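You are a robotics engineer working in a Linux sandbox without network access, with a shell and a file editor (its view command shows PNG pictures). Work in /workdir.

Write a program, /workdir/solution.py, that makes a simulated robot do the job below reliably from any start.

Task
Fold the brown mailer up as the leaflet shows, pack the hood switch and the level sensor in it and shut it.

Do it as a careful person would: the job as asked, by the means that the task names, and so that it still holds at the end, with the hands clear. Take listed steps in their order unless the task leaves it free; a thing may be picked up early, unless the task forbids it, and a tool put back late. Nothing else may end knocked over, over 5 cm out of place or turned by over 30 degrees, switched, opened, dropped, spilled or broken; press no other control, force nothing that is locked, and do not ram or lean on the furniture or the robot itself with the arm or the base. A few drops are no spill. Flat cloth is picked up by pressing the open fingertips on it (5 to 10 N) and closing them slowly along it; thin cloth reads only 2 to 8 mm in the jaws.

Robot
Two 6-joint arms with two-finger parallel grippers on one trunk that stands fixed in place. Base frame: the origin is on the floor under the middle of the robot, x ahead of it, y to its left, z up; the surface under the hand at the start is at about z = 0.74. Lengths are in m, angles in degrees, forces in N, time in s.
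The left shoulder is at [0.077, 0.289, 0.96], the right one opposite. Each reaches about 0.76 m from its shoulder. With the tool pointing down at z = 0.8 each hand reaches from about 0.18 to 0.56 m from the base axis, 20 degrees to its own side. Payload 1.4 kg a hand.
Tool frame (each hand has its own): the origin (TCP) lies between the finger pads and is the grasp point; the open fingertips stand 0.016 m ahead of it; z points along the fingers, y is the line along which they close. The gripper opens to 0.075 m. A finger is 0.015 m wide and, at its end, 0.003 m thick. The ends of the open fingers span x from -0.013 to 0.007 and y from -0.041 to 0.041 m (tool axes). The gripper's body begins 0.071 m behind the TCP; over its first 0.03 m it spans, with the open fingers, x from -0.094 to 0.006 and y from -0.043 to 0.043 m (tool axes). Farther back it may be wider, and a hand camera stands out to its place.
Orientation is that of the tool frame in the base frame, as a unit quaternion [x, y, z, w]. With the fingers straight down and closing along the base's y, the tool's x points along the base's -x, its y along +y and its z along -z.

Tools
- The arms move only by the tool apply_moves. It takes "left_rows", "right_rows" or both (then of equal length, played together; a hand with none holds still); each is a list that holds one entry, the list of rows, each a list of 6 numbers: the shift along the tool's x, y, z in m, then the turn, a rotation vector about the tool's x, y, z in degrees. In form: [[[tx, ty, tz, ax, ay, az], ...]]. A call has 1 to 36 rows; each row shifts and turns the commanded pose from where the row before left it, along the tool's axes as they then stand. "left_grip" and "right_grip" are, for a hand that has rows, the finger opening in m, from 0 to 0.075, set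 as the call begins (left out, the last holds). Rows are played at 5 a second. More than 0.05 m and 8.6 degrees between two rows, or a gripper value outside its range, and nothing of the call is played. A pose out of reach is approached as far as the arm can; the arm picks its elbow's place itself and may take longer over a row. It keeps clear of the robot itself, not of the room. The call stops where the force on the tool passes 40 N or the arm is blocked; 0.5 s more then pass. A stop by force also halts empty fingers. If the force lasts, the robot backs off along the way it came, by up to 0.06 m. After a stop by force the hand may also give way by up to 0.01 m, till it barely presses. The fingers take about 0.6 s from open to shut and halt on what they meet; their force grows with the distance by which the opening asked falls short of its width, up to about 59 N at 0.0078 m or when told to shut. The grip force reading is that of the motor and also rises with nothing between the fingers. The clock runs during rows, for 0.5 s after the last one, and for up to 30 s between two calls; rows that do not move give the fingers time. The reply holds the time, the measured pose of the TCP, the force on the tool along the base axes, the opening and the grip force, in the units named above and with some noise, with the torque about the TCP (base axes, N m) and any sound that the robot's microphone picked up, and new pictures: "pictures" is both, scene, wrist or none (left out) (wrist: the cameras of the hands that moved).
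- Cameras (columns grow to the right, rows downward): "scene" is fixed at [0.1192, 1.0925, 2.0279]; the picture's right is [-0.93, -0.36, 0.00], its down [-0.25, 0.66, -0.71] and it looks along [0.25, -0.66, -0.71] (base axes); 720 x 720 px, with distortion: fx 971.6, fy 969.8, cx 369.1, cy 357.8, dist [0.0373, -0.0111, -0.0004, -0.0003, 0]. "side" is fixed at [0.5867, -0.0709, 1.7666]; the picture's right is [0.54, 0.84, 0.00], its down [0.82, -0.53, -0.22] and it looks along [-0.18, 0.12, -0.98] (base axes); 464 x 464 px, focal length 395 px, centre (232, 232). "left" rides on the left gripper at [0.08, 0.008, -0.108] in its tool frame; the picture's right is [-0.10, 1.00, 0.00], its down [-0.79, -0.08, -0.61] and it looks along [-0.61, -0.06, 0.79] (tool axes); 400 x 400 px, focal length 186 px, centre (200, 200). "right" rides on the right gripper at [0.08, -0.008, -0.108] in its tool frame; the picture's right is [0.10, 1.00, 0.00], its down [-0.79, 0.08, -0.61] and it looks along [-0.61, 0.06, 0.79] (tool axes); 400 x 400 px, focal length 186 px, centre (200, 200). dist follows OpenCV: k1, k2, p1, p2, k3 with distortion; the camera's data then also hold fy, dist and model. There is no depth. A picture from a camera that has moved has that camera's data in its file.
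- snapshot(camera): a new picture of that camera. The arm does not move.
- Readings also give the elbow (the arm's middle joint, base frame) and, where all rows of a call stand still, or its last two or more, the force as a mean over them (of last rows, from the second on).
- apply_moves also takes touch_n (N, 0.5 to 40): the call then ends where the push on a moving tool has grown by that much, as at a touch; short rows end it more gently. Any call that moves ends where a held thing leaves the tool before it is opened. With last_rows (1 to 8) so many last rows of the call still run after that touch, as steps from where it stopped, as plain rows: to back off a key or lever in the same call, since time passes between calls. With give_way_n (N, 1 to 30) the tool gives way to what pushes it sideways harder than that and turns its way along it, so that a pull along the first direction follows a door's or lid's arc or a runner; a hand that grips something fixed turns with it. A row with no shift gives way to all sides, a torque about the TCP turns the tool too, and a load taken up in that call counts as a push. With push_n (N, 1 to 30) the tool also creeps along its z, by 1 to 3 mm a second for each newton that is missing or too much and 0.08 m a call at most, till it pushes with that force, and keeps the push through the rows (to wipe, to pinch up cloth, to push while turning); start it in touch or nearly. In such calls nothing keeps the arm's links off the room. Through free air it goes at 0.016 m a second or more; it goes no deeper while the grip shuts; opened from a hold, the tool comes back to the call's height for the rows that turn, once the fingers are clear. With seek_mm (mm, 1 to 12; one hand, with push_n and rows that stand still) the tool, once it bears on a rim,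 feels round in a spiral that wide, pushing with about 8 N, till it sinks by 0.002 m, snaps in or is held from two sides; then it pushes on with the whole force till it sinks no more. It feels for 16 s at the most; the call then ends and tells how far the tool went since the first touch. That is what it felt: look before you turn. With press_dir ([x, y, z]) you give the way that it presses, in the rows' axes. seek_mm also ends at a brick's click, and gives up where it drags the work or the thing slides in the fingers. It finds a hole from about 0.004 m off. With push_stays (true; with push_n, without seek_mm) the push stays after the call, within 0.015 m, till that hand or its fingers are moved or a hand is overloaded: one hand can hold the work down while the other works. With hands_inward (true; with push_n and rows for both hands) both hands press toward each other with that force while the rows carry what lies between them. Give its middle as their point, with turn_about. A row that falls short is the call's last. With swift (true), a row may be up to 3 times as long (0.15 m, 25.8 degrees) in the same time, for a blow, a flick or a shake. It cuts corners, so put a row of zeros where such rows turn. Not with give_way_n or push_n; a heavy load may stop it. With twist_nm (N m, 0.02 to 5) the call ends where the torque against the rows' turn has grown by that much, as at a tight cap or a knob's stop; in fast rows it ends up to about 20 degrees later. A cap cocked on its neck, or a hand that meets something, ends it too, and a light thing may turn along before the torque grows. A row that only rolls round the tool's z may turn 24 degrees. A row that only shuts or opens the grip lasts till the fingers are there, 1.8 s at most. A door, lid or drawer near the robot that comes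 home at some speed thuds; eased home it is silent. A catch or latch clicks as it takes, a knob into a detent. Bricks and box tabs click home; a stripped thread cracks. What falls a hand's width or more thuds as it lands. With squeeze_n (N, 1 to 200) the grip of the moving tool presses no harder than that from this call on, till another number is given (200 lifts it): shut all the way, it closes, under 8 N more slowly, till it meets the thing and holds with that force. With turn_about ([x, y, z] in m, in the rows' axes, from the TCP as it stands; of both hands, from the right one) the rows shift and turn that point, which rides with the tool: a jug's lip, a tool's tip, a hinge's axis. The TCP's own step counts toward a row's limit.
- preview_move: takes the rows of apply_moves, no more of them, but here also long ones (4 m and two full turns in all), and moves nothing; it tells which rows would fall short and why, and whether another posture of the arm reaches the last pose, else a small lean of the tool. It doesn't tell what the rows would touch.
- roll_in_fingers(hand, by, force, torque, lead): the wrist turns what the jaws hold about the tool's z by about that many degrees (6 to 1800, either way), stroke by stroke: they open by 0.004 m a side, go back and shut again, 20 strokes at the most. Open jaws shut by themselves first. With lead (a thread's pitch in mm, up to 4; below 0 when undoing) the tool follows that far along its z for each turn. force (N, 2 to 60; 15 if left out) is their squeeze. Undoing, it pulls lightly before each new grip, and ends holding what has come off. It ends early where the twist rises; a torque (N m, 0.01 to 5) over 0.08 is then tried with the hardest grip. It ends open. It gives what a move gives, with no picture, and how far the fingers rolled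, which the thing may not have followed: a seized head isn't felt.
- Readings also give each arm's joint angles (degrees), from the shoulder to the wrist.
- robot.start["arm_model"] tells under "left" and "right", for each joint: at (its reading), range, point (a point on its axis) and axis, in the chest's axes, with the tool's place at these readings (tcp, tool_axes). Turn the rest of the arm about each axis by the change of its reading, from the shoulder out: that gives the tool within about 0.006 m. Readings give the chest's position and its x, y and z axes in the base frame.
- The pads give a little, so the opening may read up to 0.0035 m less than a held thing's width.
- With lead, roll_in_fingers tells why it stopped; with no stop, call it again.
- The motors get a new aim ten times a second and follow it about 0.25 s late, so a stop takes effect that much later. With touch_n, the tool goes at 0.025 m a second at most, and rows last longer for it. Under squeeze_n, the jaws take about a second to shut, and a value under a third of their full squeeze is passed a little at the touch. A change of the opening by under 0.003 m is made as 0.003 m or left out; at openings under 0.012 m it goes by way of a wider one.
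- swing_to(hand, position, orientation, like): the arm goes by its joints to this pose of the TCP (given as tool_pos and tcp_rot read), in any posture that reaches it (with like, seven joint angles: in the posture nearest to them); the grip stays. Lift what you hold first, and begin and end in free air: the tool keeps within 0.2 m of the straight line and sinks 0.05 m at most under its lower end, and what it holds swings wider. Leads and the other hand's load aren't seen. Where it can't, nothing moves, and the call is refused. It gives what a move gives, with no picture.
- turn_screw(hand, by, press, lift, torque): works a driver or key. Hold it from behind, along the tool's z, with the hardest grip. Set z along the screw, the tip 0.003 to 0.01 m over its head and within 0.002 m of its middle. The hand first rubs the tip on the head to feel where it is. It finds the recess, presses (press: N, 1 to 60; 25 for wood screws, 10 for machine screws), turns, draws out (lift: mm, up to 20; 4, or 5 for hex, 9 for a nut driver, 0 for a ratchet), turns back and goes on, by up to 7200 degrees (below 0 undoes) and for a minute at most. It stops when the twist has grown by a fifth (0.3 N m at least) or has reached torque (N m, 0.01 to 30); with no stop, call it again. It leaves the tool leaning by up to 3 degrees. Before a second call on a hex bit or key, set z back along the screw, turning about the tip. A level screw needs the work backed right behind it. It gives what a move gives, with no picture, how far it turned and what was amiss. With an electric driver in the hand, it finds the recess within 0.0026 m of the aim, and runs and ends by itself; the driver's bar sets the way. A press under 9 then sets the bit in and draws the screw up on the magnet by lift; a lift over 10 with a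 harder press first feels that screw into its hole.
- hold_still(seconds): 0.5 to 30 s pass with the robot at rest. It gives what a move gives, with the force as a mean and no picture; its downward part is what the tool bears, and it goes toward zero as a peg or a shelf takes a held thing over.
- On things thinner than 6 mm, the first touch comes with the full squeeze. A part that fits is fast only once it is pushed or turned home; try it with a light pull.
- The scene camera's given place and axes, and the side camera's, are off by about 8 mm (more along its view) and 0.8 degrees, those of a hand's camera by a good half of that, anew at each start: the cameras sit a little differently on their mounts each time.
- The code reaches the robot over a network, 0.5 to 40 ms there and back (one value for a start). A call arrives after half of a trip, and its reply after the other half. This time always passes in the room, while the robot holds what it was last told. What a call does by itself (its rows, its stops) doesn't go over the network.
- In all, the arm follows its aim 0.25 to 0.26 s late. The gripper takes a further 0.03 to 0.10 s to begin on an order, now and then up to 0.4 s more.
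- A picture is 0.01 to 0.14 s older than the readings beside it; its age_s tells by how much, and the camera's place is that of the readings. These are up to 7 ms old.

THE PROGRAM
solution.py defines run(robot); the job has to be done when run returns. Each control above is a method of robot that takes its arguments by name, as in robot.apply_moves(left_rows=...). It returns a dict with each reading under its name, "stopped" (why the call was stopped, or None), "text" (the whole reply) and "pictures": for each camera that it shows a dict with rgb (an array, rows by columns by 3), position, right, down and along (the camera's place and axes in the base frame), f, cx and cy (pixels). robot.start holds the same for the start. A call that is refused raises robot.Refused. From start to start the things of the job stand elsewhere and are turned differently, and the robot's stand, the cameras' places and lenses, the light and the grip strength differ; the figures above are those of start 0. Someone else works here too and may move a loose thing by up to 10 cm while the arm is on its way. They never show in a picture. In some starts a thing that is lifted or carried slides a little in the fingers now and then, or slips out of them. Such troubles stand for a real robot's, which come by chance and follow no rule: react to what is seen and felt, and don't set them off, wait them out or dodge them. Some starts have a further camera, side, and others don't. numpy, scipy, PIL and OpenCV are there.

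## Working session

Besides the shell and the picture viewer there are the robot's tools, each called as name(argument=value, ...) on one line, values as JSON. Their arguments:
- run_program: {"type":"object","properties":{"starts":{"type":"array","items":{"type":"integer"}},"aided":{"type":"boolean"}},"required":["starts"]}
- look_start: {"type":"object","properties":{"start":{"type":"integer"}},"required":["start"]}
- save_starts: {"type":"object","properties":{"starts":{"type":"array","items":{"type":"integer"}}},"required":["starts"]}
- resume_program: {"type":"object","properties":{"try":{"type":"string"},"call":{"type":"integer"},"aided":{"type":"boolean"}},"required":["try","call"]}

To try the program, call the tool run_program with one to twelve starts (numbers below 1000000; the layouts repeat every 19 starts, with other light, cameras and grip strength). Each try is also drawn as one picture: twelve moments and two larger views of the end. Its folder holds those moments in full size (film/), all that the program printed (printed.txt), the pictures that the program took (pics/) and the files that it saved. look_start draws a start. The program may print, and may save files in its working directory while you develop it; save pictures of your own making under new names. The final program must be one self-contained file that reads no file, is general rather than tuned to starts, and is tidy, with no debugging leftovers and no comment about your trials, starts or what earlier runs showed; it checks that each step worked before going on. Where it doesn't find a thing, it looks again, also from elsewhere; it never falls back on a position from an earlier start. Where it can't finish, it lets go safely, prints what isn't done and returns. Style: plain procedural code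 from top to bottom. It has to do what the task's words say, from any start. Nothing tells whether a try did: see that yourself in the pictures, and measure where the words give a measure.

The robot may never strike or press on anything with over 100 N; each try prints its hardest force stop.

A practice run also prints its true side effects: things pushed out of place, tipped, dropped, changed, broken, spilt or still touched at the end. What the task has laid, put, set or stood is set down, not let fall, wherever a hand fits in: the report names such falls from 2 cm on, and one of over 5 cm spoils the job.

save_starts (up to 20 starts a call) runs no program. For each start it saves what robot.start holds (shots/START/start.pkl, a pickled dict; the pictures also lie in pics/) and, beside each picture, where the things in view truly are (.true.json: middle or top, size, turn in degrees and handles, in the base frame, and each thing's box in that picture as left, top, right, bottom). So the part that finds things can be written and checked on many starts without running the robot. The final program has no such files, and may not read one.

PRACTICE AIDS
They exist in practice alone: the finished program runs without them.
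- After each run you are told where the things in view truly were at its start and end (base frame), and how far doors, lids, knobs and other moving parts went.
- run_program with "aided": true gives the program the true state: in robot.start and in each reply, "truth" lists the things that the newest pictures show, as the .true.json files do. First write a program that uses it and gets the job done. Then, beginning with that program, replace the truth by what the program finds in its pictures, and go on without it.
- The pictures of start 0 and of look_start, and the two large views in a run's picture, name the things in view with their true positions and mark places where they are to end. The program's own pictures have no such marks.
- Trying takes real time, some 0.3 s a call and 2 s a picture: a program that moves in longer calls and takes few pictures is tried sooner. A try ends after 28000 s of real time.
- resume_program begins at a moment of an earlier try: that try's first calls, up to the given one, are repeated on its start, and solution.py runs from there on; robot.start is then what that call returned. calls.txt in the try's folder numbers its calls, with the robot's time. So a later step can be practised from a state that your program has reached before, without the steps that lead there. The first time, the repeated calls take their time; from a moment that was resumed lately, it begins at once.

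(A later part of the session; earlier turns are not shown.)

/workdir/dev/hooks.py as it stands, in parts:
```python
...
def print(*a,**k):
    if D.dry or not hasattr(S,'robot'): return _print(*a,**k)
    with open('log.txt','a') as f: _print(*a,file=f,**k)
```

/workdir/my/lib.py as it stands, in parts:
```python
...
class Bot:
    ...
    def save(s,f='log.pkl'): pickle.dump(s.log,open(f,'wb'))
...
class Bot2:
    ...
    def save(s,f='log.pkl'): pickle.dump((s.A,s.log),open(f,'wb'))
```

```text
truly, parts that move: brown mailer right inner wall turns from 90 (shut) to 0 (open) degrees: -0 at the start, -0 to 108.8 on the way, 88.1 at the end; brown mailer right wall top turns from 90 (shut) to 0 (open) degrees: -0 at the start, -0 to 92.5 on the way, 91.1 at the end; brown mailer right outer wall turns from 90 (shut) to 0 (open) degrees: -0 at the start, -0 to 90.6 on the way, 89.5 at the end; brown mailer right front ear turns from 90 (shut) to 0 (open) degrees: -0 at the start, -27 to 164.1 on the way, 89.4 at the end; brown mailer right back ear turns from 90 (shut) to 0 (open) degrees: 0 at the start, -28.4 to 172 on the way, 89.4 at the end; brown mailer right lid wing turns from 90 (shut) to 0 (open) degrees: 0 at the start, -1.7 to 167.5 on the way, 90.5 at the end; brown mailer front wall turns from 90 (shut) to 0 (open) degrees: 0 at the start, 0 to 92.9 on the way, 89.2 at the end; brown mailer back wall turns from 90 (shut) to 0 (open) degrees: -0 at the start, -0 to 147.1 on the way, 91.3 at the end
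The mailer is folded, packed and shut.

start 211: the program ran to its end; ended at 862 s after 534 calls; force stops 0; side effects: none; picture: runs/130_start211/film.png
truly, at the start (base frame, m): brown mailer middle [0.433, -0.058, 0.741], turned -134.0 degrees; hood switch middle [0.63, 0.282, 0.748], turned -123.0 degrees; brown mailer inside top [0.436, -0.061, 0.743], turned -134.0 degrees; level sensor middle [0.444, -0.333, 0.748], turned -134.0 degrees; brown mailer right wall top middle [0.331, -0.164, 0.741], turned to -0.0 degrees (shut 90.0, open 0.0); brown mailer right outer wall middle [0.353, -0.142, 0.741], turned to -0.0 degrees (shut 90.0, open 0.0); brown mailer right front ear middle [0.306, -0.082, 0.741], turned to -0.0 degrees (shut 90.0, open 0.0); brown mailer right inner wall middle [0.31, -0.185, 0.741], turned to -0.0 degrees (shut 90.0, open 0.0); brown mailer right back ear middle [0.413, -0.187, 0.741], turned to 0.0 degrees (shut 90.0, open 0.0); brown mailer front wall middle [0.379, -0.005, 0.741], turned to 0.0 degrees (shut 90.0, open 0.0); brown mailer back wall middle [0.488, -0.112, 0.741], turned to -0.0 degrees (shut 90.0, open 0.0); brown mailer right lid wing middle [0.475, -0.233, 0.741], turned to 0.0 degrees (shut 90.0, open 0.0); brown mailer lid middle [0.542, -0.164, 0.741], turned to -0.0 degrees (shut 90.0, open 0.0); brown mailer left front ear middle [0.453, 0.07, 0.741], turned to -0.0 degrees (shut 90.0, open 0.0); brown mailer left outer wall middle [0.514, 0.025, 0.741], turned to -0.0 degrees (shut 90.0, open 0.0); brown mailer left back ear middle [0.561, -0.034, 0.741], turned to 0.0 degrees (shut 90.0, open 0.0)
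truly, at the end (base frame, m): brown mailer middle [0.394, 0.041, 0.741], turned -104.0 degrees; hood switch middle [0.409, 0.076, 0.751], turned -14.0 degrees; brown mailer inside top [0.398, 0.04, 0.743], turned -104.0 degrees; level sensor middle [0.386, 0.014, 0.751], turned -168.0 degrees; brown mailer left wall top middle [0.415, 0.123, 0.796], turned to 94.3 degrees (shut 90.0, open 0.0); brown mailer right wall top middle [0.373, -0.042, 0.797], turned to 89.6 degrees (shut 90.0, open 0.0); brown mailer left outer wall middle [0.415, 0.126, 0.769], turned to 89.5 degrees (shut 90.0, open 0.0); brown mailer right outer wall middle [0.372, -0.045, 0.769], turned to 89.5 degrees (shut 90.0, open 0.0); brown mailer left front ear middle [0.387, 0.13, 0.768], turned to 89.4 degrees (shut 90.0, open 0.0); brown mailer left lid wing middle [0.414, 0.114, 0.774], turned to 91.3 degrees (shut 90.0, open 0.0); brown mailer right front ear middle [0.346, -0.035, 0.768], turned to 89.4 degrees (shut 90.0, open 0.0); brown mailer right lid wing middle [0.376, -0.034, 0.774], turned to 90.8 degrees (shut 90.0, open 0.0); brown mailer left inner wall middle [0.414, 0.119, 0.769], turned to 84.9 degrees (shut 90.0, open 0.0); brown mailer right inner wall middle [0.374, -0.038, 0.77], turned to 89.6 degrees (shut 90.0, open 0.0); brown mailer left back ear middle [0.441, 0.116, 0.767], turned to 89.4 degrees (shut 90.0, open 0.0); brown mailer lid middle [0.394, 0.04, 0.794], turned to 91.5 degrees (shut 90.0, open 0.0)
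truly, parts that move: brown mailer right wall top turns from 90 (shut) to 0 (open) degrees: -0 at the start, -0 to 98.8 on the way, 89.6 at the end; brown mailer right outer wall turns from 90 (shut) to 0 (open) degrees: -0 at the start, -0 to 90.5 on the way, 89.5 at the end; brown mailer right front ear turns from 90 (shut) to 0 (open) degrees: -0 at the start, -27.4 to 155.6 on the way, 89.4 at the end; brown mailer right inner wall turns from 90 (shut) to 0 (open) degrees: -0 at the start, -0 to 106.1 on the way, 89.6 at the end; brown mailer right back ear turns from 90 (shut) to 0 (open) degrees: 0 at the start, -28 to 170.4 on the way, 89.6 at the end; brown mailer front wall turns from 90 (shut) to 0 (open) degrees: 0 at the start, 0 to 92.9 on the way, 89.2 at the end; brown mailer back wall turns from 90 (shut) to 0 (open) degrees: -0 at the start, -0 to 147 on the way, 91.3 at the end; brown mailer right lid wing turns from 90 (shut) to 0 (open) degrees: 0 at the start, -1.5 to 168.1 on the way, 90.8 at the end
The mailer is folded, packed and shut.
```

```bash
cd /workdir && cmp solution.py final_v3.py && echo same && wc solution.py && ls runs | grep '^130_' && for n in 200 202 206 208; do echo == $n; cat runs/130_start$n/printed.txt | tail -8; ls runs/130_start$n/pics | grep png | tail -40 | tr '\n' ' '; echo; done; cat dev/sheet.py
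```

```text
same
 2141 12099 90890 solution.py
130_start200
130_start201
130_start202
130_start203
130_start204
130_start205
130_start206
130_start207
130_start208
130_start209
130_start210
130_start211
== 200
trying again, since the hood switch is not in the mailer
The mailer is folded, packed and shut.
435_right.png 442_left.png 443_right.png 453_left.png 455_left.png 456_right.png 468_left.png 471_left.png 472_right.png 475_left.png 476_right.png 485_left.png 487_left.png 488_right.png 506_left.png 508_left.png 509_right.png 514_left.png 515_right.png 522_left.png 523_right.png 532_right.png 535_left.png 536_right.png 553_right.png 555_left.png 556_right.png 561_left.png 562_right.png 575_right.png 577_left.png 578_right.png 602_left.png 603_right.png 605_left.png 606_right.png 627_left.png 628_right.png 630_left.png 631_right.png 
== 202
trying again, since the hinge "right wing" stands at only 75 degrees
trying again, since the hinge "right wing" stands at only 75 degrees
The mailer is folded, packed and shut.
482_right.png 488_left.png 489_right.png 502_right.png 504_left.png 505_right.png 516_left.png 517_right.png 519_left.png 520_right.png 522_left.png 523_right.png 530_left.png 531_right.png 544_right.png 547_left.png 548_right.png 553_left.png 554_right.png 561_left.png 562_right.png 571_left.png 573_left.png 574_right.png 592_left.png 594_left.png 595_right.png 600_left.png 601_right.png 614_left.png 616_left.png 617_right.png 641_left.png 642_right.png 644_left.png 645_right.png 666_left.png 667_right.png 669_left.png 670_right.png 
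== 206
The mailer is folded, packed and shut.
371_right.png 378_left.png 379_right.png 389_right.png 391_left.png 392_right.png 403_right.png 405_left.png 406_right.png 409_left.png 410_right.png 420_right.png 422_left.png 423_right.png 440_right.png 443_left.png 444_right.png 449_left.png 450_right.png 457_left.png 458_right.png 467_left.png 470_left.png 471_right.png 488_left.png 490_left.png 491_right.png 496_left.png 497_right.png 510_left.png 512_left.png 513_right.png 538_left.png 539_right.png 541_left.png 542_right.png 563_left.png 564_right.png 566_left.png 567_right.png 
== 208
The mailer is folded, packed and shut.
405_right.png 412_left.png 413_right.png 423_left.png 425_left.png 426_right.png 438_left.png 440_left.png 441_right.png 444_left.png 445_right.png 455_left.png 457_left.png 458_right.png 476_left.png 478_left.png 479_right.png 484_left.png 485_right.png 492_left.png 493_right.png 502_right.png 505_left.png 506_right.png 523_right.png 525_left.png 526_right.png 531_left.png 532_right.png 545_right.png 547_left.png 548_right.png 573_left.png 574_right.png 576_left.png 577_right.png 598_left.png 599_right.png 601_left.png 602_right.png 
import sys
from PIL import Image,ImageDraw
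run,out,cols,size=sys.argv[1],sys.argv[2],int(sys.argv[3]),int(sys.argv[4]);names=sys.argv[5:]
W=Image.new('RGB',(cols*size,-(-len(names)//cols)*size))
for i,n in enumerate(names):
    im=Image.open('runs/%s/pics/%s.png'%(run,n)).convert('RGB').resize((size,size),Image.LANCZOS);ImageDraw.Draw(im).text((3,3),n,fill='red');W.paste(im,(i%cols*size,i//cols*size))
W.save(out)
```

```bash
cd /workdir && for n in 200 202 206 208; do echo == $n; ls runs/130_start$n/pics | grep png | awk -F_ '$1>=290 && $1<=470' | tr '\n' ' '; echo; done
```

```text
== 200
292_right.png 294_left.png 295_right.png 300_left.png 301_right.png 309_left.png 310_right.png 315_left.png 316_right.png 337_left.png 340_left.png 341_right.png 347_left.png 352_left.png 353_right.png 361_right.png 364_left.png 366_left.png 368_left.png 370_left.png 373_left.png 374_right.png 376_left.png 377_right.png 379_left.png 380_right.png 382_left.png 392_left.png 393_right.png 396_left.png 402_left.png 403_right.png 406_left.png 407_right.png 413_right.png 415_right.png 421_left.png 422_right.png 425_left.png 426_right.png 432_right.png 434_left.png 435_right.png 442_left.png 443_right.png 453_left.png 455_left.png 456_right.png 468_left.png 
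== 202
295_left.png 297_left.png 298_right.png 303_left.png 304_right.png 312_left.png 313_right.png 318_left.png 319_right.png 342_right.png 344_left.png 345_right.png 351_left.png 357_left.png 358_right.png 361_left.png 362_right.png 368_left.png 371_right.png 377_left.png 378_right.png 381_left.png 382_right.png 388_left.png 390_left.png 391_right.png 399_left.png 400_right.png 409_right.png 411_left.png 412_right.png 424_right.png 426_left.png 427_right.png 430_left.png 431_right.png 440_right.png 442_left.png 443_right.png 461_right.png 463_left.png 464_right.png 
== 206
291_left.png 292_right.png 298_left.png 299_right.png 321_right.png 323_left.png 324_right.png 331_left.png 336_left.png 337_right.png 340_left.png 341_right.png 348_left.png 351_right.png 356_left.png 357_right.png 360_left.png 361_right.png 368_left.png 370_left.png 371_right.png 378_left.png 379_right.png 389_right.png 391_left.png 392_right.png 403_right.png 405_left.png 406_right.png 409_left.png 410_right.png 420_right.png 422_left.png 423_right.png 440_right.png 443_left.png 444_right.png 449_left.png 450_right.png 457_left.png 458_right.png 467_left.png 470_left.png 
== 208
294_right.png 296_left.png 297_right.png 302_left.png 303_right.png 311_left.png 312_right.png 317_left.png 318_right.png 356_left.png 358_left.png 359_right.png 366_left.png 371_left.png 372_right.png 375_left.png 376_right.png 383_right.png 385_right.png 390_left.png 391_right.png 394_left.png 395_right.png 402_right.png 404_left.png 405_right.png 412_left.png 413_right.png 423_left.png 425_left.png 426_right.png 438_left.png 440_left.png 441_right.png 444_left.png 445_right.png 455_left.png 457_left.png 458_right.png 
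```

```bash
cd /workdir && python - <<'E'
from PIL import Image,ImageDraw
items=[('130_start200','432_right'),('130_start202','388_left'),('130_start206','368_left'),('130_start208','402_right')]
W=Image.new('RGB',(1200,1200))
for i,(r,n) in enumerate(items):
    im=Image.open(f'runs/{r}/pics/{n}.png').convert('RGB').resize((600,600),Image.LANCZOS);ImageDraw.Draw(im).text((3,3),r+' '+n,fill='red');W.paste(im,(i%2*600,i//2*600))
W.save('inside_last.png')
E
python dev/sheet.py 130_start200 retry200.png 4 400 347_left 352_left 353_right 361_right 364_left 366_left 368_left 370_left 373_left 374_right 376_left 379_left 382_left 392_left 393_right 396_left
```

```text
(no output)
```

View /workdir/inside_last.png

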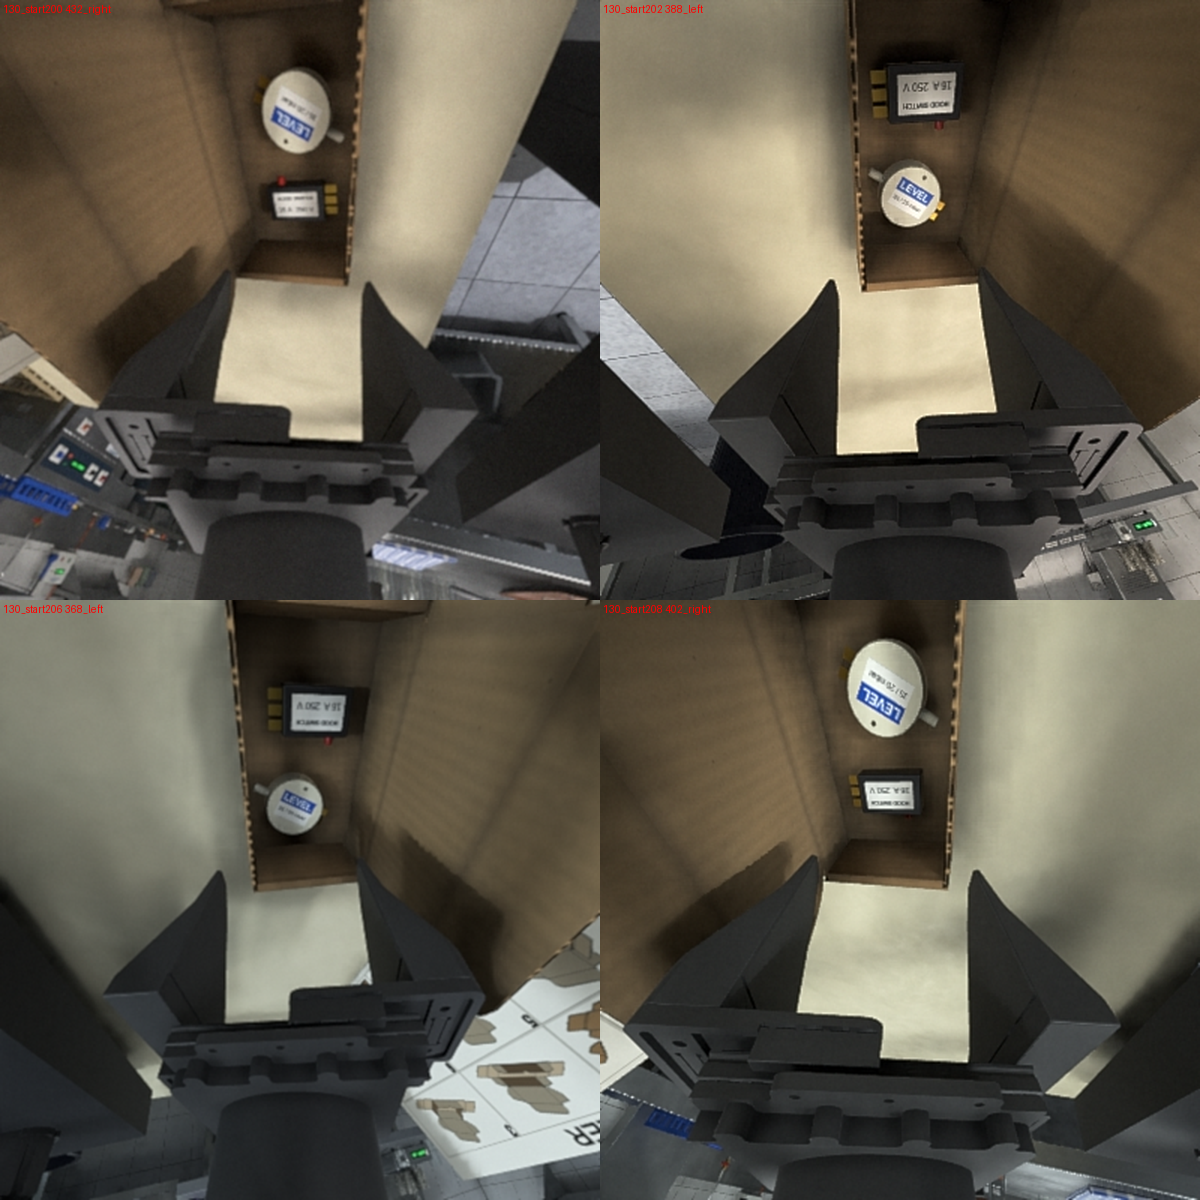

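View /workdir/retry200.png

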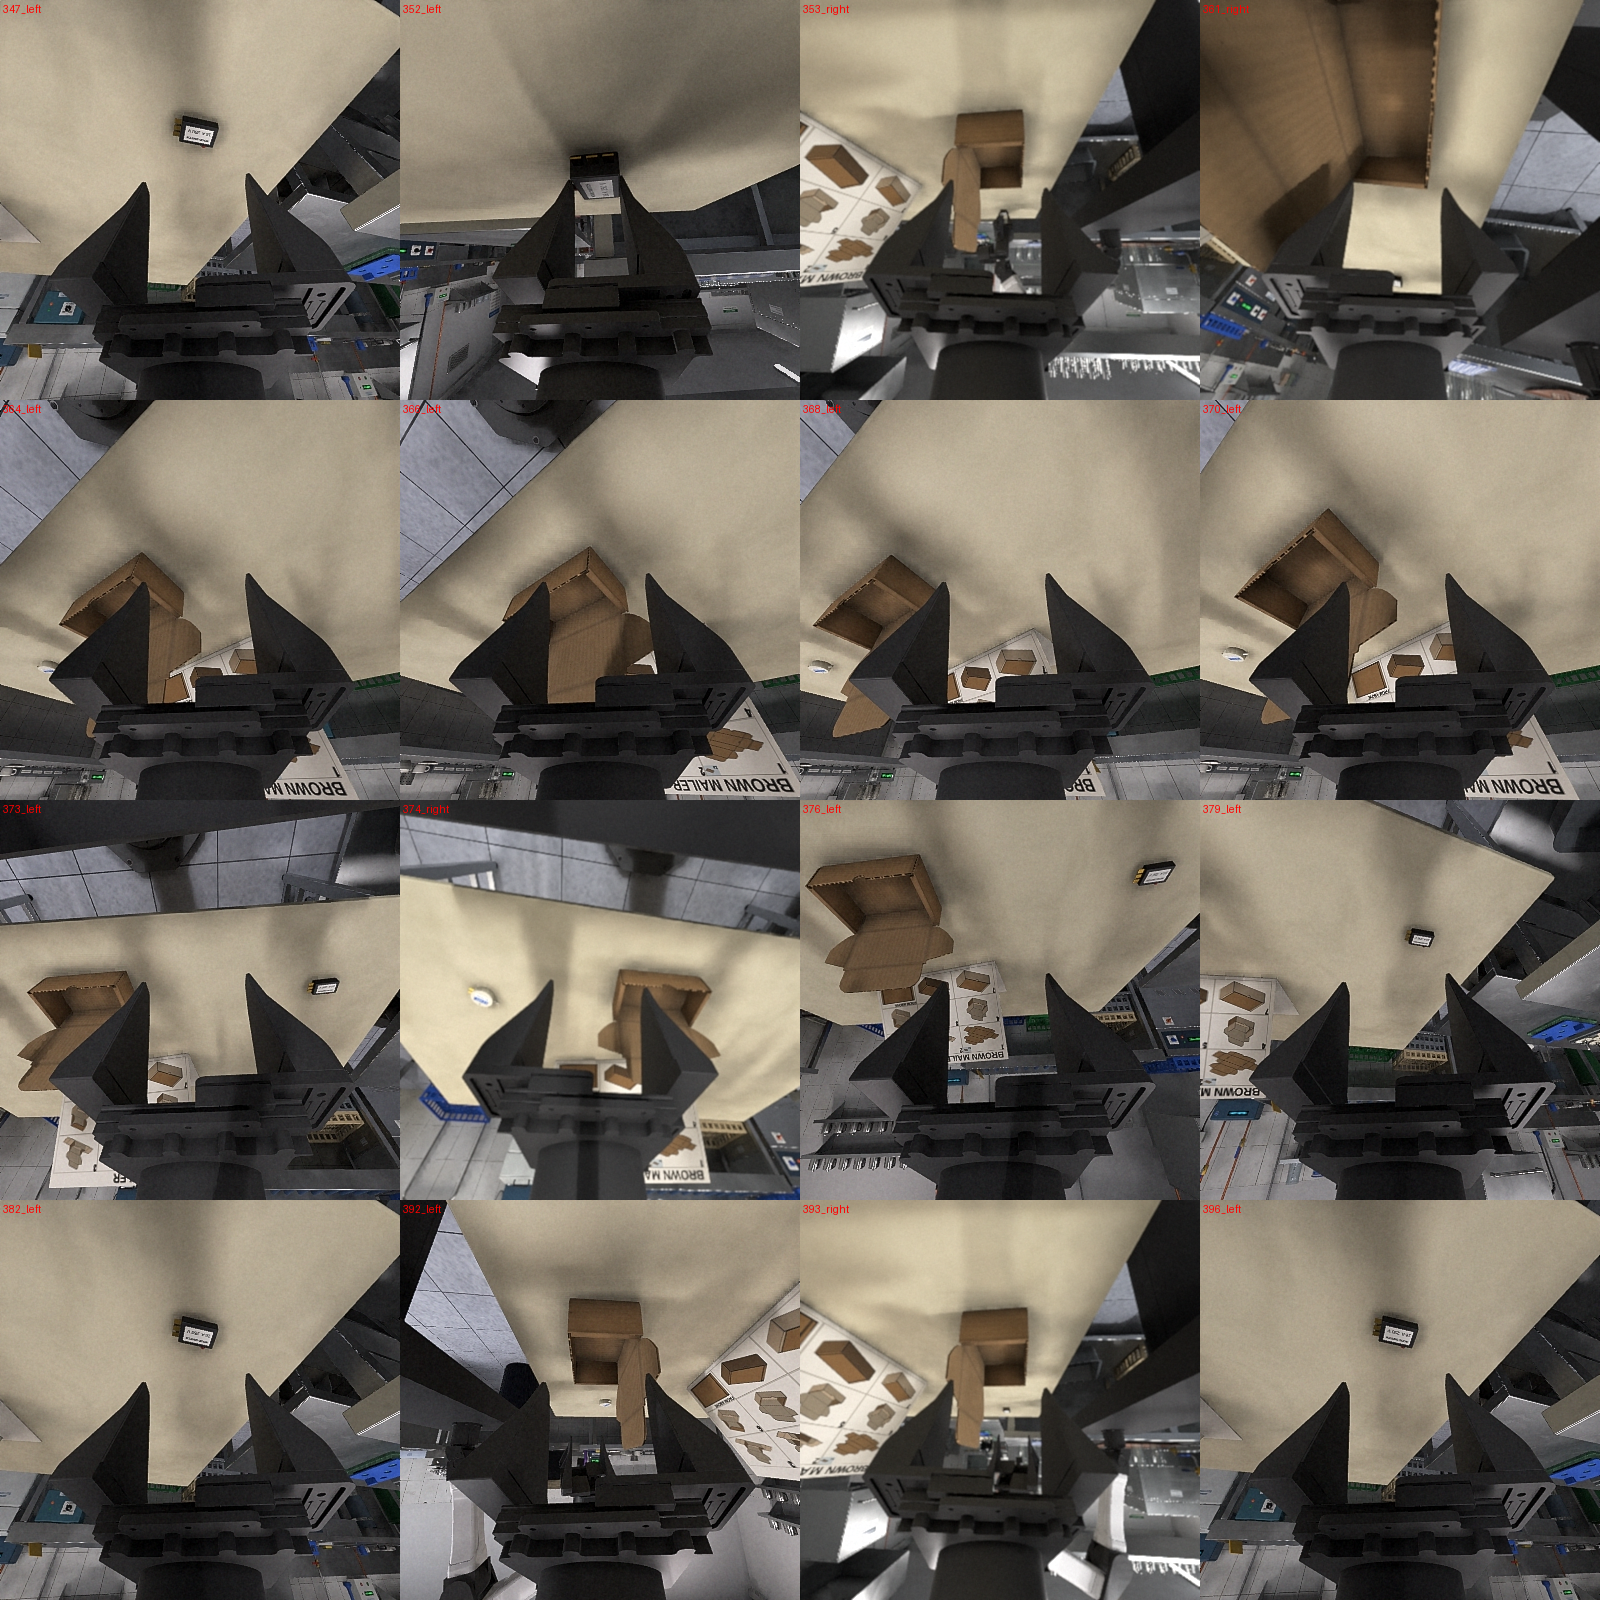

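```bash
cd /workdir && ls runs/130_start200; head -c 1500 runs/130_start200/calls.txt; echo; wc -l runs/130_start200/calls.txt; cat runs/130_start200/pics/347_left.json | head -c 900; echo; cat runs/130_start200/pics/352_left.json | head -c 900; echo; grep -n "^def " solution.py
```

```text
calls.txt
film
film.png
pics
printed.txt
solution.py
1 3.0 s apply_moves
2 3.0 s snapshot
3 3.0 s snapshot
4 5.0 s apply_moves
5 5.0 s snapshot
6 5.0 s snapshot
7 7.1 s apply_moves
8 7.1 s snapshot
9 7.1 s snapshot
10 11.7 s apply_moves
11 11.7 s snapshot
12 12.9 s apply_moves
13 13.0 s snapshot
14 16.2 s apply_moves
15 18.1 s apply_moves
16 21.5 s apply_moves
17 25.3 s apply_moves
18 26.4 s apply_moves
19 27.5 s apply_moves
20 30.8 s apply_moves
21 30.9 s snapshot
22 32.5 s apply_moves
23 34.4 s apply_moves
24 34.4 s snapshot
25 35.6 s apply_moves
26 35.6 s snapshot
27 38.1 s apply_moves
28 40.0 s apply_moves
29 42.7 s apply_moves
30 45.5 s apply_moves
31 46.6 s apply_moves
32 47.8 s apply_moves
33 50.9 s apply_moves
34 50.9 s snapshot
35 55.0 s apply_moves
36 55.0 s snapshot
37 55.0 s snapshot
38 58.4 s apply_moves
39 60.1 s apply_moves
40 66.3 s apply_moves
41 67.9 s apply_moves
42 70.2 s apply_moves
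43 70.2 s snapshot
44 70.2 s snapshot
45 72.5 s apply_moves
46 74.2 s apply_moves
47 77.0 s apply_moves
48 78.5 s apply_moves
49 80.4 s apply_moves
50 80.5 s snapshot
51 80.5 s snapshot
52 82.7 s apply_moves
53 84.6 s apply_moves
54 87.2 s apply_moves
55 88.8 s apply_moves
56 90.7 s apply_moves
57 90.8 s snapshot
58 90.8 s snapshot
59 93.1 s apply_moves
60 94.8 s apply_moves
61 97.2 s apply_moves
62 98.7 s apply_moves
63 100.7 s apply_moves
64 100.7 s snapshot
65 100.7 s snapshot
66 102.8 s apply_moves
67 102.8 s snapshot
68 102.8 s snapshot
69 105.0 s apply_moves
70 105.0 s snapshot
71 105.0 s snapshot
72 107.3 s apply_moves
73
577 runs/130_start200/calls.txt
{"position": [0.311, 0.4041, 0.9851], "right": [-0.2961, 0.9534, 0.0588], "down": [0.6665, 0.1621, 0.7277], "along": [0.6842, 0.2547, -0.6834], "f": 186.5, "cx": 200.0, "cy": 200.0, "age_s": 0.018}
{"position": [0.4326, 0.3232, 0.7956], "right": [-0.9952, 0.0058, 0.0985], "down": [0.0967, 0.251, 0.9632], "along": [-0.0192, 0.968, -0.2504], "f": 186.5, "cx": 200.0, "cy": 200.0, "age_s": 0.033}
37:def pose(p=(0, 0, 0), R=np.eye(3)):
43:def inv(T):
47:def tf(T, points):
51:def unit(v):
55:def cs(a):
59:def turn(axis, a):
66:def from_vector(w):
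70:def about(p, axis, a):
75:def gap(A, B):
80:def moved(T, e):
84:def between(A, B, step=0.048, angle=8.4, least=1):
91:def on_table(x, y, yaw):
95:def spot_of(T):
99:def lean(*parts):
104:def facing(z, y, camera):
110:def tool_at(p, R, tip=TIP):
114:def finger(R, toward, width, x=0.004):
133:def mirrored(hand, T):
138:def links(hand, q):
147:def fk(hand, q):
151:def jacobian(hand, q):
158:def ik(hand, T):
177:def spare(q):
182:def trunk_room(points):
188:def burdens(q):
200:def friction(q):
207:def sag(q):
211:def true_pose(hand, q):
216:def reading_for(hand, T):
221:def adjust(hand, errors):
236:def read_pose(reply, hand):
240:def camera_pose(picture):
245:def take(reply):
255:def begin(robot):
267:def joints(hand):
271:def tool(hand):
275:def opening(hand):
279:def row(A, B):
284:def play(plan, **options):
311:def aims(hand, way, step, angle):
337:def move(ways, step=0.04, angle=8, rest=0, width=None, squeeze=None):
346:def park(hand):
351:def restate(hand):
361:def grip(hand, width=0, rows=2, squeeze=200):
365:def let_go(hand, width, rows=2):
372:def wait(seconds):
382:def both_sides(half):
412:def panel(name, angles):
419:def panel_at(name, a):
423:def block(xs, ys, zs):
427:def hand_blocks(width):
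444:def as_view(camera, picture):
454:def snap(camera):
458:def hand_in(view, hand):
462:def pixels(view, points):
468:def rays(view, places):
473:def sample(image, places, outside=0.0):
478:def develop(view):
498:def table_grid(xs, ys, z=0.0):
502:def learn_brown(views):
513:def search(score, middle, spread, count=3000):
525:def placed(tries, points):
533:def blank_map():
541:def rim_samples():
553:def hangs_on(name, other):
565:def frames_of(M, angles):
572:def hits(view, frames, places):
582:def outline(view, frames):
603:def edge_profiles(view, edges, reach):
616:def measure(view, edges, reach):
630:def twists(point, axes):
636:def loose(point, shift, angle):
640:def solve(views, parts, gone, scale):
657:def find_mailer(views, spread):
676:def fit(views, doubts, reaches):
700:def agreement(views, angles):
713:def scan(views, name):
726:def fingertip(view, side):
737:def seat_camera(hand, views):
753:def camera_twists(view):
765:def calibrate(views, reaches):
793:def like_table(view):
797:def find_table(views):
812:def table_room(points):
816:def find_leaflet(views):
825:def leaflet_room(points, slant=SLANT):
831:def ring(length, width):
837:def spot_part(name, view):
868:def plainest(name, views):
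874:def grasp(p, z, y, camera, x=0.0):
878:def poke(hand, p, bearing, forward, outward):
884:def push(G, force, point=None, torque=0):
890:def in_room(place):
895:def travel(hand, *way, width=None):
900:def go(hand, *way, step=0.012, angle=6, rest=1, width=None, squeeze=None):
905:def local(hand):
909:def drawn_back(G, distance):
913:def compliance(hand, tip):
920:def press(hand, G, width, force, point, high):
926:def eased_down(T):
931:def pinch(hand, what, rows=2):
941:def watch_pose(hand, from_front=False):
950:def views_of(free, twice):
960:def look(*free, changed=()):
970:def expect(name, least):
975:def measure_mailer(views, changed):
994:def aimed(hand, x, y, z, inward, forward):
998:def tour(stations):
1007:def overview(stations=((0.26, 0.2, 0.98, 0, 0), (0.32, 0.16, 1.04, 0, 25), (0.31, 0.36, 1.0, -20, 18))):
1011:def other_overview():
1015:def survey():
1036:def calibrate_close():
1054:def over_lid(hand, outward):
1059:def lid_grasp(hand, a, outward=64):
1064:def beside_lid(hand, a):
1068:def side_grasp(hand):
1072:def edge_grasp(hand):
1078:def holding(hand):
1082:def holding_side(hand):
1086:def holding_edge(hand):
1090:def lid_borne(hand, force, a):
1095:def side_borne(hand, force):
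1099:def hold_lid(hand):
1107:def hold_side(hand):
1117:def hold_edge(hand):
1127:def release(hand):
1149:def ease(hand, T):
1157:def corners_of(angles):
1161:def softest(scores):
1165:def best_place(work):
1181:def drag(target):
1201:def lay_out():
1211:def slide(work, slack):
1221:def carry(hand, G, work):
1229:def least_ease(work):
1233:def fetch(work, enough=0):
1246:def steady(hand, how, work, force=12):
1271:def tipped(a):
1275:def ear_lifter(side, a):
1282:def wall_lifter(hand, a):
1289:def ear_grasp(hand, wall, a, ear):
1295:def ear_give(a):
1300:def bend_work(hand):
1306:def back_work(hand):
1313:def front_work(hand):
1319:def lift_ear(side):
1336:def lift_back(hand):
1353:def pinch_ear(hand, wall, start, ear, tilt, width):
1364:def bend(hand, wall, start, tilt, top=151):
1398:def raise_back(hand):
1422:def raise_front(hand):
1449:def ear_pusher(hand, wall, a):
1462:def side_pose(hand, v, z, outward, forward=38, width=0.0):
1468:def deep_pose(hand, z, width, forward=52):
1473:def side_work(hand):
1480:def push_ear(hand, wall, top=165):
1500:def fold_ears(hand):
1510:def catch_side(hand):
1521:def bear_down(holder, force, off=0):
1526:def get_under_side(hand):
1540:def roll_side(hand):
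1550:def close_side(hand):
1558:def press_front(hand, top=95):
1576:def side_push(hand, v, z, outward, forward, width, force, a=180):
1582:def lock_side(hand, clicks):
1604:def side_hinges(hand):
1608:def fold_side(hand):
1642:def homeward(hand, p):
1646:def nearer_hand(p):
1650:def view_from_above(p, ahead, aside):
1662:def find_part(name):
1681:def part_grasp(bearing, slant):
1687:def grasp_ease(hand, T):
1694:def best_grasp(name, hand, T, slants):
1700:def rake(hand, p):
1708:def holds(hand, name):
1712:def pick(name, slants):
1735:def lay_aside(name):
1753:def set_aside(name):
1762:def over_floor(v, z):
1766:def put_in(name):
1790:def labels_inside():
1802:def in_mailer(T):
1806:def pack(name):
1817:def flap_grasp(hand, name, a):
1822:def astride(hand, name, beyond, inside, width):
1831:def on_flap(hand, name, a, radius, width=0.046):
1837:def above(hand, forward):
1842:def on_top(hand, name, u, forward, width, **angles):
1849:def on_tuck(hand, lid, tuck, width):
1854:def on_lid(hand, a):
1858:def flap_work(hand, name):
1863:def first_flaps_work(hand):
1867:def lid_work(hand):
1871:def last_flaps_work(hand):
1875:def crack(hand, name):
1894:def sweep(hand, name, radius, last, force):
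1902:def stroke(hand, name, place, last, force):
1915:def fold_tuck(hand):
1930:def fold_wing(hand):
1952:def open_lid(hand):
1963:def crease_lid(hand):
1974:def fold_under(hand):
1985:def tuck_force(lid, tuck):
1989:def lead_in(hand):
2010:def press_home(hand):
2019:def lower_lid(hand):
2041:def seat_tabs():
2051:def shut_lid(hand):
2064:def back_off(hand):
2081:def clear_hands():
2091:def insist(step, *what, hinges=()):
2106:def fold_mailer():
2118:def shut_mailer():
2126:def run(robot):
```

```bash
cd /workdir && sed -n 1640,1816p solution.py; sed -n 2060,2141p solution.py; python - <<'E'
n=0
out=[]
for l in open('runs/130_start200/calls.txt'):
    out.append(l.strip())
print('\n'.join(out[305:365]))
E
python dev/sheet.py 130_start200 grip200.png 2 800 352_left 402_left
```

```text
def homeward(hand, p):
    return (LINKS[0] * [1, SIDE[hand], 1] - p) * [1, 1, 0]


def nearer_hand(p):
    return HANDS[int(p[1] < 0)]


def view_from_above(p, ahead, aside):
    """A picture of this place from so far off the spot above it, since a label may glare from one side."""
    hand = nearer_hand(p)
    home = unit(homeward(hand, p))
    slant = np.interp(np.linalg.norm(homeward(hand, p)), [0.3, 0.6], [0, 35])
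    G = drawn_back(grasp(p + np.cross(Z, home) * aside, lean((home, slant)), np.cross(Z, home), home), 0.14)
    T = max([pose(home * (back - ahead)) @ G for back in (0, 0.05, 0.1)], key=lambda T: min(ease(hand, T), 0))
    park(OTHER[hand])
    move({hand: [T]}, rest=2, width=0.075, squeeze=200)
    return snap(hand)


def find_part(name):
    """Looks from close above where the part was last seen, and else wherever an overview of the table shows it."""
    p = S.part[name][:3, 3]
    for look_about in (None, overview, other_overview):
        if look_about:
            park(nearer_hand(p))
            p = plainest(name, look_about())[1][:3, 3]
        views = []
        for off in ((0, 0), (0, 0.07), (0, -0.07), (0.06, 0)):
            views.append(view_from_above(p, *off))
            plain, T = plainest(name, views)
            if plain > 0.45 - 0.04 * len(views) and np.linalg.norm(T[:3, 3] - p) < 0.06:
                S.part[name] = T
                return T
            if plain > 0.25 and np.linalg.norm(T[:3, 3] - p) >= 0.06:
                p, views = T[:3, 3], []
    raise Trouble('the %s was not found' % name)


def part_grasp(bearing, slant):
    """In the frame of the part's label."""
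    toward = np.r_[cs(bearing), 0]
    return grasp(Z * 0.003 - toward * slant / 7000, lean((toward, slant)), np.cross(Z, toward), toward, 0.002)


def grasp_ease(hand, T):
    """The ease of grasps and of lifting from them; the hand stays over the table, as furniture may stand beside it."""
    outermost = T[..., :3, 3] + (T[..., 1, :3] @ HAND.T * SIDE[hand]).max(-1, keepdims=True) * SIDE[hand] * Y
    return np.min([ease(hand, T), ease(hand, pose(Z * 0.08) @ T), 12 + 300 * table_room(outermost),
                   55 - 60 * abs(outermost[..., 1])], 0)


def best_grasp(name, hand, T, slants):
    options = [part_grasp(end + way * PARTS[name][1], slant) for slant in slants for end in (0, 180) for way in (1, -1)]
    eases = [grasp_ease(hand, T @ G) for G in options]
    return np.array(options)[np.argmax(eases, 0)], np.max(eases, 0)


def rake(hand, p):
    """Draws a part that lies too far off nearer, with the fingertips behind it."""
    home = unit(homeward(hand, p))
    G = grasp(p - home * 0.055 + Z * 0.004, lean((home, 33)), np.cross(Z, home), home, 0.007)
    move({hand: [pose(Z * 0.05) @ G]}, width=0.02, squeeze=200)
    move({hand: [G, pose(home * 0.11) @ G, pose(home * 0.1 + Z * 0.06) @ G]}, 0.012)


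def holds(hand, name):
    return -0.005 < opening(hand) - PARTS[name][0] < 0.009


def pick(name, slants):
    """Takes hold of the part; tells with which hand, and the grasp. One that lies awkwardly is first laid better."""
    for _ in range(6):
        T = find_part(name)
        if 'back' in S.fixed and in_mailer(T):
            raise Trouble('the %s seems to lie in the mailer already' % name)
        hand = nearer_hand(T[:3, 3])
        G, easy = best_grasp(name, hand, T, slants)
        if easy < 5 and slants != ANY_LEAN:
            lay_aside(name)
        elif easy < 5 and np.linalg.norm(homeward(hand, T[:3, 3])) > 0.45:
            rake(hand, T[:3, 3])
        else:
            move({hand: [T @ pose(Z * 0.05) @ G]})
            move({hand: eased_down(T @ G)}, 0.015, rest=1)
            grip(hand, 0, 5, 30)
            if holds(hand, name):
                return hand, G
            let_go(hand, 0.075)
            move({hand: [T @ pose(Z * 0.07) @ G]})
    raise Trouble('the %s could not be picked up' % name)


def lay_aside(name):
    """Lays the part well to the side, where it is easily picked up for packing."""
    hand, G = pick(name, ANY_LEAN)
    T = S.part[name]

    def score(tries):
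        there = on_table(*tries.T)
        return softest([grasp_ease(hand, there @ G), best_grasp(name, hand, there, (PACK_LEAN,))[1],
                        table_room(there[:, :3, 3]) * 250, (abs(tries[:, 1]) - 0.39) * 500])

    there = on_table(*search(score, (0.42, SIDE[hand] * 0.45, spot_of(T)[2]), (0.1, 0.02, 80), 500)[0])
    move({hand: [T @ pose(Z * 0.012) @ G] + eased_down(there @ G)}, 0.02, rest=1)
    if holds(hand, name):
        S.part[name] = there
    let_go(hand, 0.075)
    move({hand: [there @ pose(Z * 0.07) @ G]})


def set_aside(name):
    """Gets the part out of the way of the blank and the hands."""
    for _ in range(3):
        if abs(find_part(name)[1, 3]) > 0.41:
            return
        lay_aside(name)
    raise Trouble('the %s is still in the way' % name)


def over_floor(v, z):
    return pose([-0.002 - z / 20, v, CARD + z]) @ part_grasp(180, PACK_LEAN)


def put_in(name):
    """Sets the part down in the mailer, beside whatever lies there already."""
    work = [(hand, over_floor(SIDE[hand] * 0.035, z)) for hand in HANDS for z in (0, 0.08)]
    for hand in HANDS:
        release(hand)
    fetch(work, 4)
    hand, G = pick(name, (PACK_LEAN,))
    taken = S.packed.mean() if len(S.packed) else -SIDE[hand] * 0.031
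    v = np.clip(taken - np.copysign(0.064, taken), -0.038, 0.038)
    beside = pose(-X * 0.02) @ over_floor(SIDE[hand] * 0.18, 0.012)
    look(OTHER[hand])
    S.holds[hand] = 'part'
    go(hand, inv(S.M) @ S.part[name] @ pose(Z * 0.012) @ G, beside, step=0.025)
    if holds(hand, name):
        go(hand, pose(Z * 0.066) @ beside, over_floor(v, 0.078), step=0.03)
        look()
    S.part[name] = pose(tool(hand)[:3, 3] * [1, 1, 0] + Z * TABLE)
    if holds(hand, name):
        go(hand, over_floor(v, 0.07), *eased_down(over_floor(v, 0)))
    S.holds[hand] = None
    let_go(hand, opening(hand) + 0.012)
    go(hand, pose([-0.004, 0, 0.09]) @ local(hand), step=0.025, rest=0)


def labels_inside():
    """Looks into the mailer; tells how far to the left each pale patch of 2 by 2 mm on its floor lies."""
    hand = nearer_hand(S.M[:3, 3])
    park(OTHER[hand])
    go(hand, poke(hand, [-0.025, -SIDE[hand] * 0.03, 0.12], 100, 12, 5), step=0.04, angle=8, rest=2, width=0.075)
    view = snap(hand)
    measure_mailer([view], ())
    floor = table_grid(np.arange(-0.04, 0.04, 0.002), np.arange(-0.07, 0.07, 0.002), 0.019 - TABLE)
    hue, light, clear = [sample(layer, pixels(view, tf(S.M, floor))) for layer in (view.hue, view.light, view.clear)]
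    return floor[(hue < S.brown[hand] - 0.2) & (light > np.percentile(light, 30)) & (clear > 0.5), 1]


def in_mailer(T):
    return all(abs(tf(inv(S.M), T[:3, 3]))[:2] < FLOOR[-1, :2])


def pack(name):
    if not in_mailer(S.part[name]):
        put_in(name)
    labels = labels_inside()
    if len(labels) < len(S.packed) + 130 and not in_mailer(find_part(name)):
        raise Trouble('the %s is not in the mailer' % name)
    S.packed = labels


# ---------------------------------------------------------------- the lid


ATTEMPTS = 7


def back_off(hand):
    """Sets down or lets go of whatever the hand has, and draws the hand clear."""
    T = tool(hand)
    if S.holds[hand] == 'part':
        S.holds[hand] = None
        move({hand: [pose(Z * (TABLE + 0.006 - tf(T, TIP)[2])) @ T]}, 0.012, rest=1)
    if S.holds[hand]:
        release(hand)
    else:
        T = tool(hand)
        move({hand: [T]})
        let_go(hand, opening(hand) + 0.02)
        if T[2, 3] < TABLE + 0.2:
            move({hand: [pose(Z * 0.01) @ drawn_back(T, 0.035), pose(Z * 0.06) @ drawn_back(T, 0.05)]}, 0.02)
    restate(hand)


def clear_hands():
    for hand in sorted(HANDS, key=lambda hand: S.holds[hand] in ('lid', 'side', 'edge')):
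        for way_out in (back_off, back_off, park):
            try:
                way_out(hand)
                break
            except Trouble as trouble:
                print('the %s hand is hindered: %s' % (hand, trouble))


def insist(step, *what, hinges=()):
    """Does a step; if that fails, the hands back off, look how the mailer and these hinges stand, and try again."""
    for attempt in range(ATTEMPTS):
        try:
            if attempt and step is not survey:
                S.angles['base'] = 0
                look(*HANDS, changed=2 * list(hinges))
            return step(*what)
        except Trouble as trouble:
            if attempt == ATTEMPTS - 1:
                raise
            print('trying again, since', trouble)
            clear_hands()


def fold_mailer():
    for name in PARTS:
        insist(set_aside, name)
    first = insist(lay_out)
    insist(raise_back, first, hinges=['back', first + ' back ear'])
    insist(raise_front, first, hinges=['back', 'front', first + ' front ear'])
    for hand in (first, OTHER[first]):
        insist(fold_ears, hand, hinges=[hand + ' front ear', hand + ' back ear'])
    for hand in (OTHER[first], first):
        insist(fold_side, hand, hinges=[hand + ' top'])


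def shut_mailer():
    first = OTHER[nearer_hand(S.M[:3, 3])]
    insist(fold_tuck, first, hinges=['lid', 'tuck'])
    for hand in (first, OTHER[first]):
        insist(fold_wing, hand, hinges=['lid', hand + ' wing'])
    insist(shut_lid, OTHER[first], hinges=['lid', 'tuck'])


def run(robot):
    begin(robot)
    undone = ['folding the mailer'] + ['packing the ' + name for name in PARTS] + ['shutting the mailer']
    try:
        insist(survey)
        fold_mailer()
        undone.pop(0)
        S.packed = np.zeros(0)
        for name in PARTS:
            insist(pack, name)
            undone.pop(0)
        shut_mailer()
        print('The mailer is folded, packed and shut.')
    except Trouble as trouble:
        clear_hands()
        print('Not done: %s, since %s.' % (', '.join(undone), trouble))
306 522.6 s apply_moves
307 525.7 s apply_moves
308 529.2 s apply_moves
309 529.2 s snapshot
310 529.2 s snapshot
311 531.7 s apply_moves
312 535.2 s apply_moves
313 536.4 s apply_moves
314 537.7 s apply_moves
315 539.6 s apply_moves
316 541.8 s apply_moves
317 541.8 s snapshot
318 544.5 s apply_moves
319 547.1 s apply_moves
320 547.1 s snapshot
321 548.5 s apply_moves
322 548.5 s snapshot
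323 550.4 s apply_moves
324 550.4 s snapshot
325 552.1 s apply_moves
326 552.1 s snapshot
327 554.5 s apply_moves
328 556.4 s apply_moves
329 556.4 s snapshot
330 556.4 s snapshot
331 558.4 s apply_moves
332 558.4 s snapshot
333 558.4 s snapshot
334 560.5 s apply_moves
335 560.6 s snapshot
336 560.6 s snapshot
337 562.9 s apply_moves
338 562.9 s snapshot
339 563.7 s apply_moves
340 564.8 s apply_moves
341 566.9 s apply_moves
342 567.6 s swing_to
343 568.3 s apply_moves
344 569.4 s apply_moves
345 570.1 s swing_to
346 574.2 s apply_moves
347 574.2 s snapshot
348 574.2 s snapshot
349 577.5 s apply_moves
350 581.8 s apply_moves
351 581.8 s snapshot
352 584.8 s apply_moves
353 586.8 s apply_moves
354 589.9 s apply_moves
355 593.4 s apply_moves
356 593.4 s snapshot
357 593.4 s snapshot
358 597.6 s apply_moves
359 600.0 s apply_moves
360 600.0 s snapshot
361 600.0 s snapshot
362 602.6 s apply_moves
363 603.7 s apply_moves
364 605.1 s apply_moves
365 607.8 s apply_moves
```

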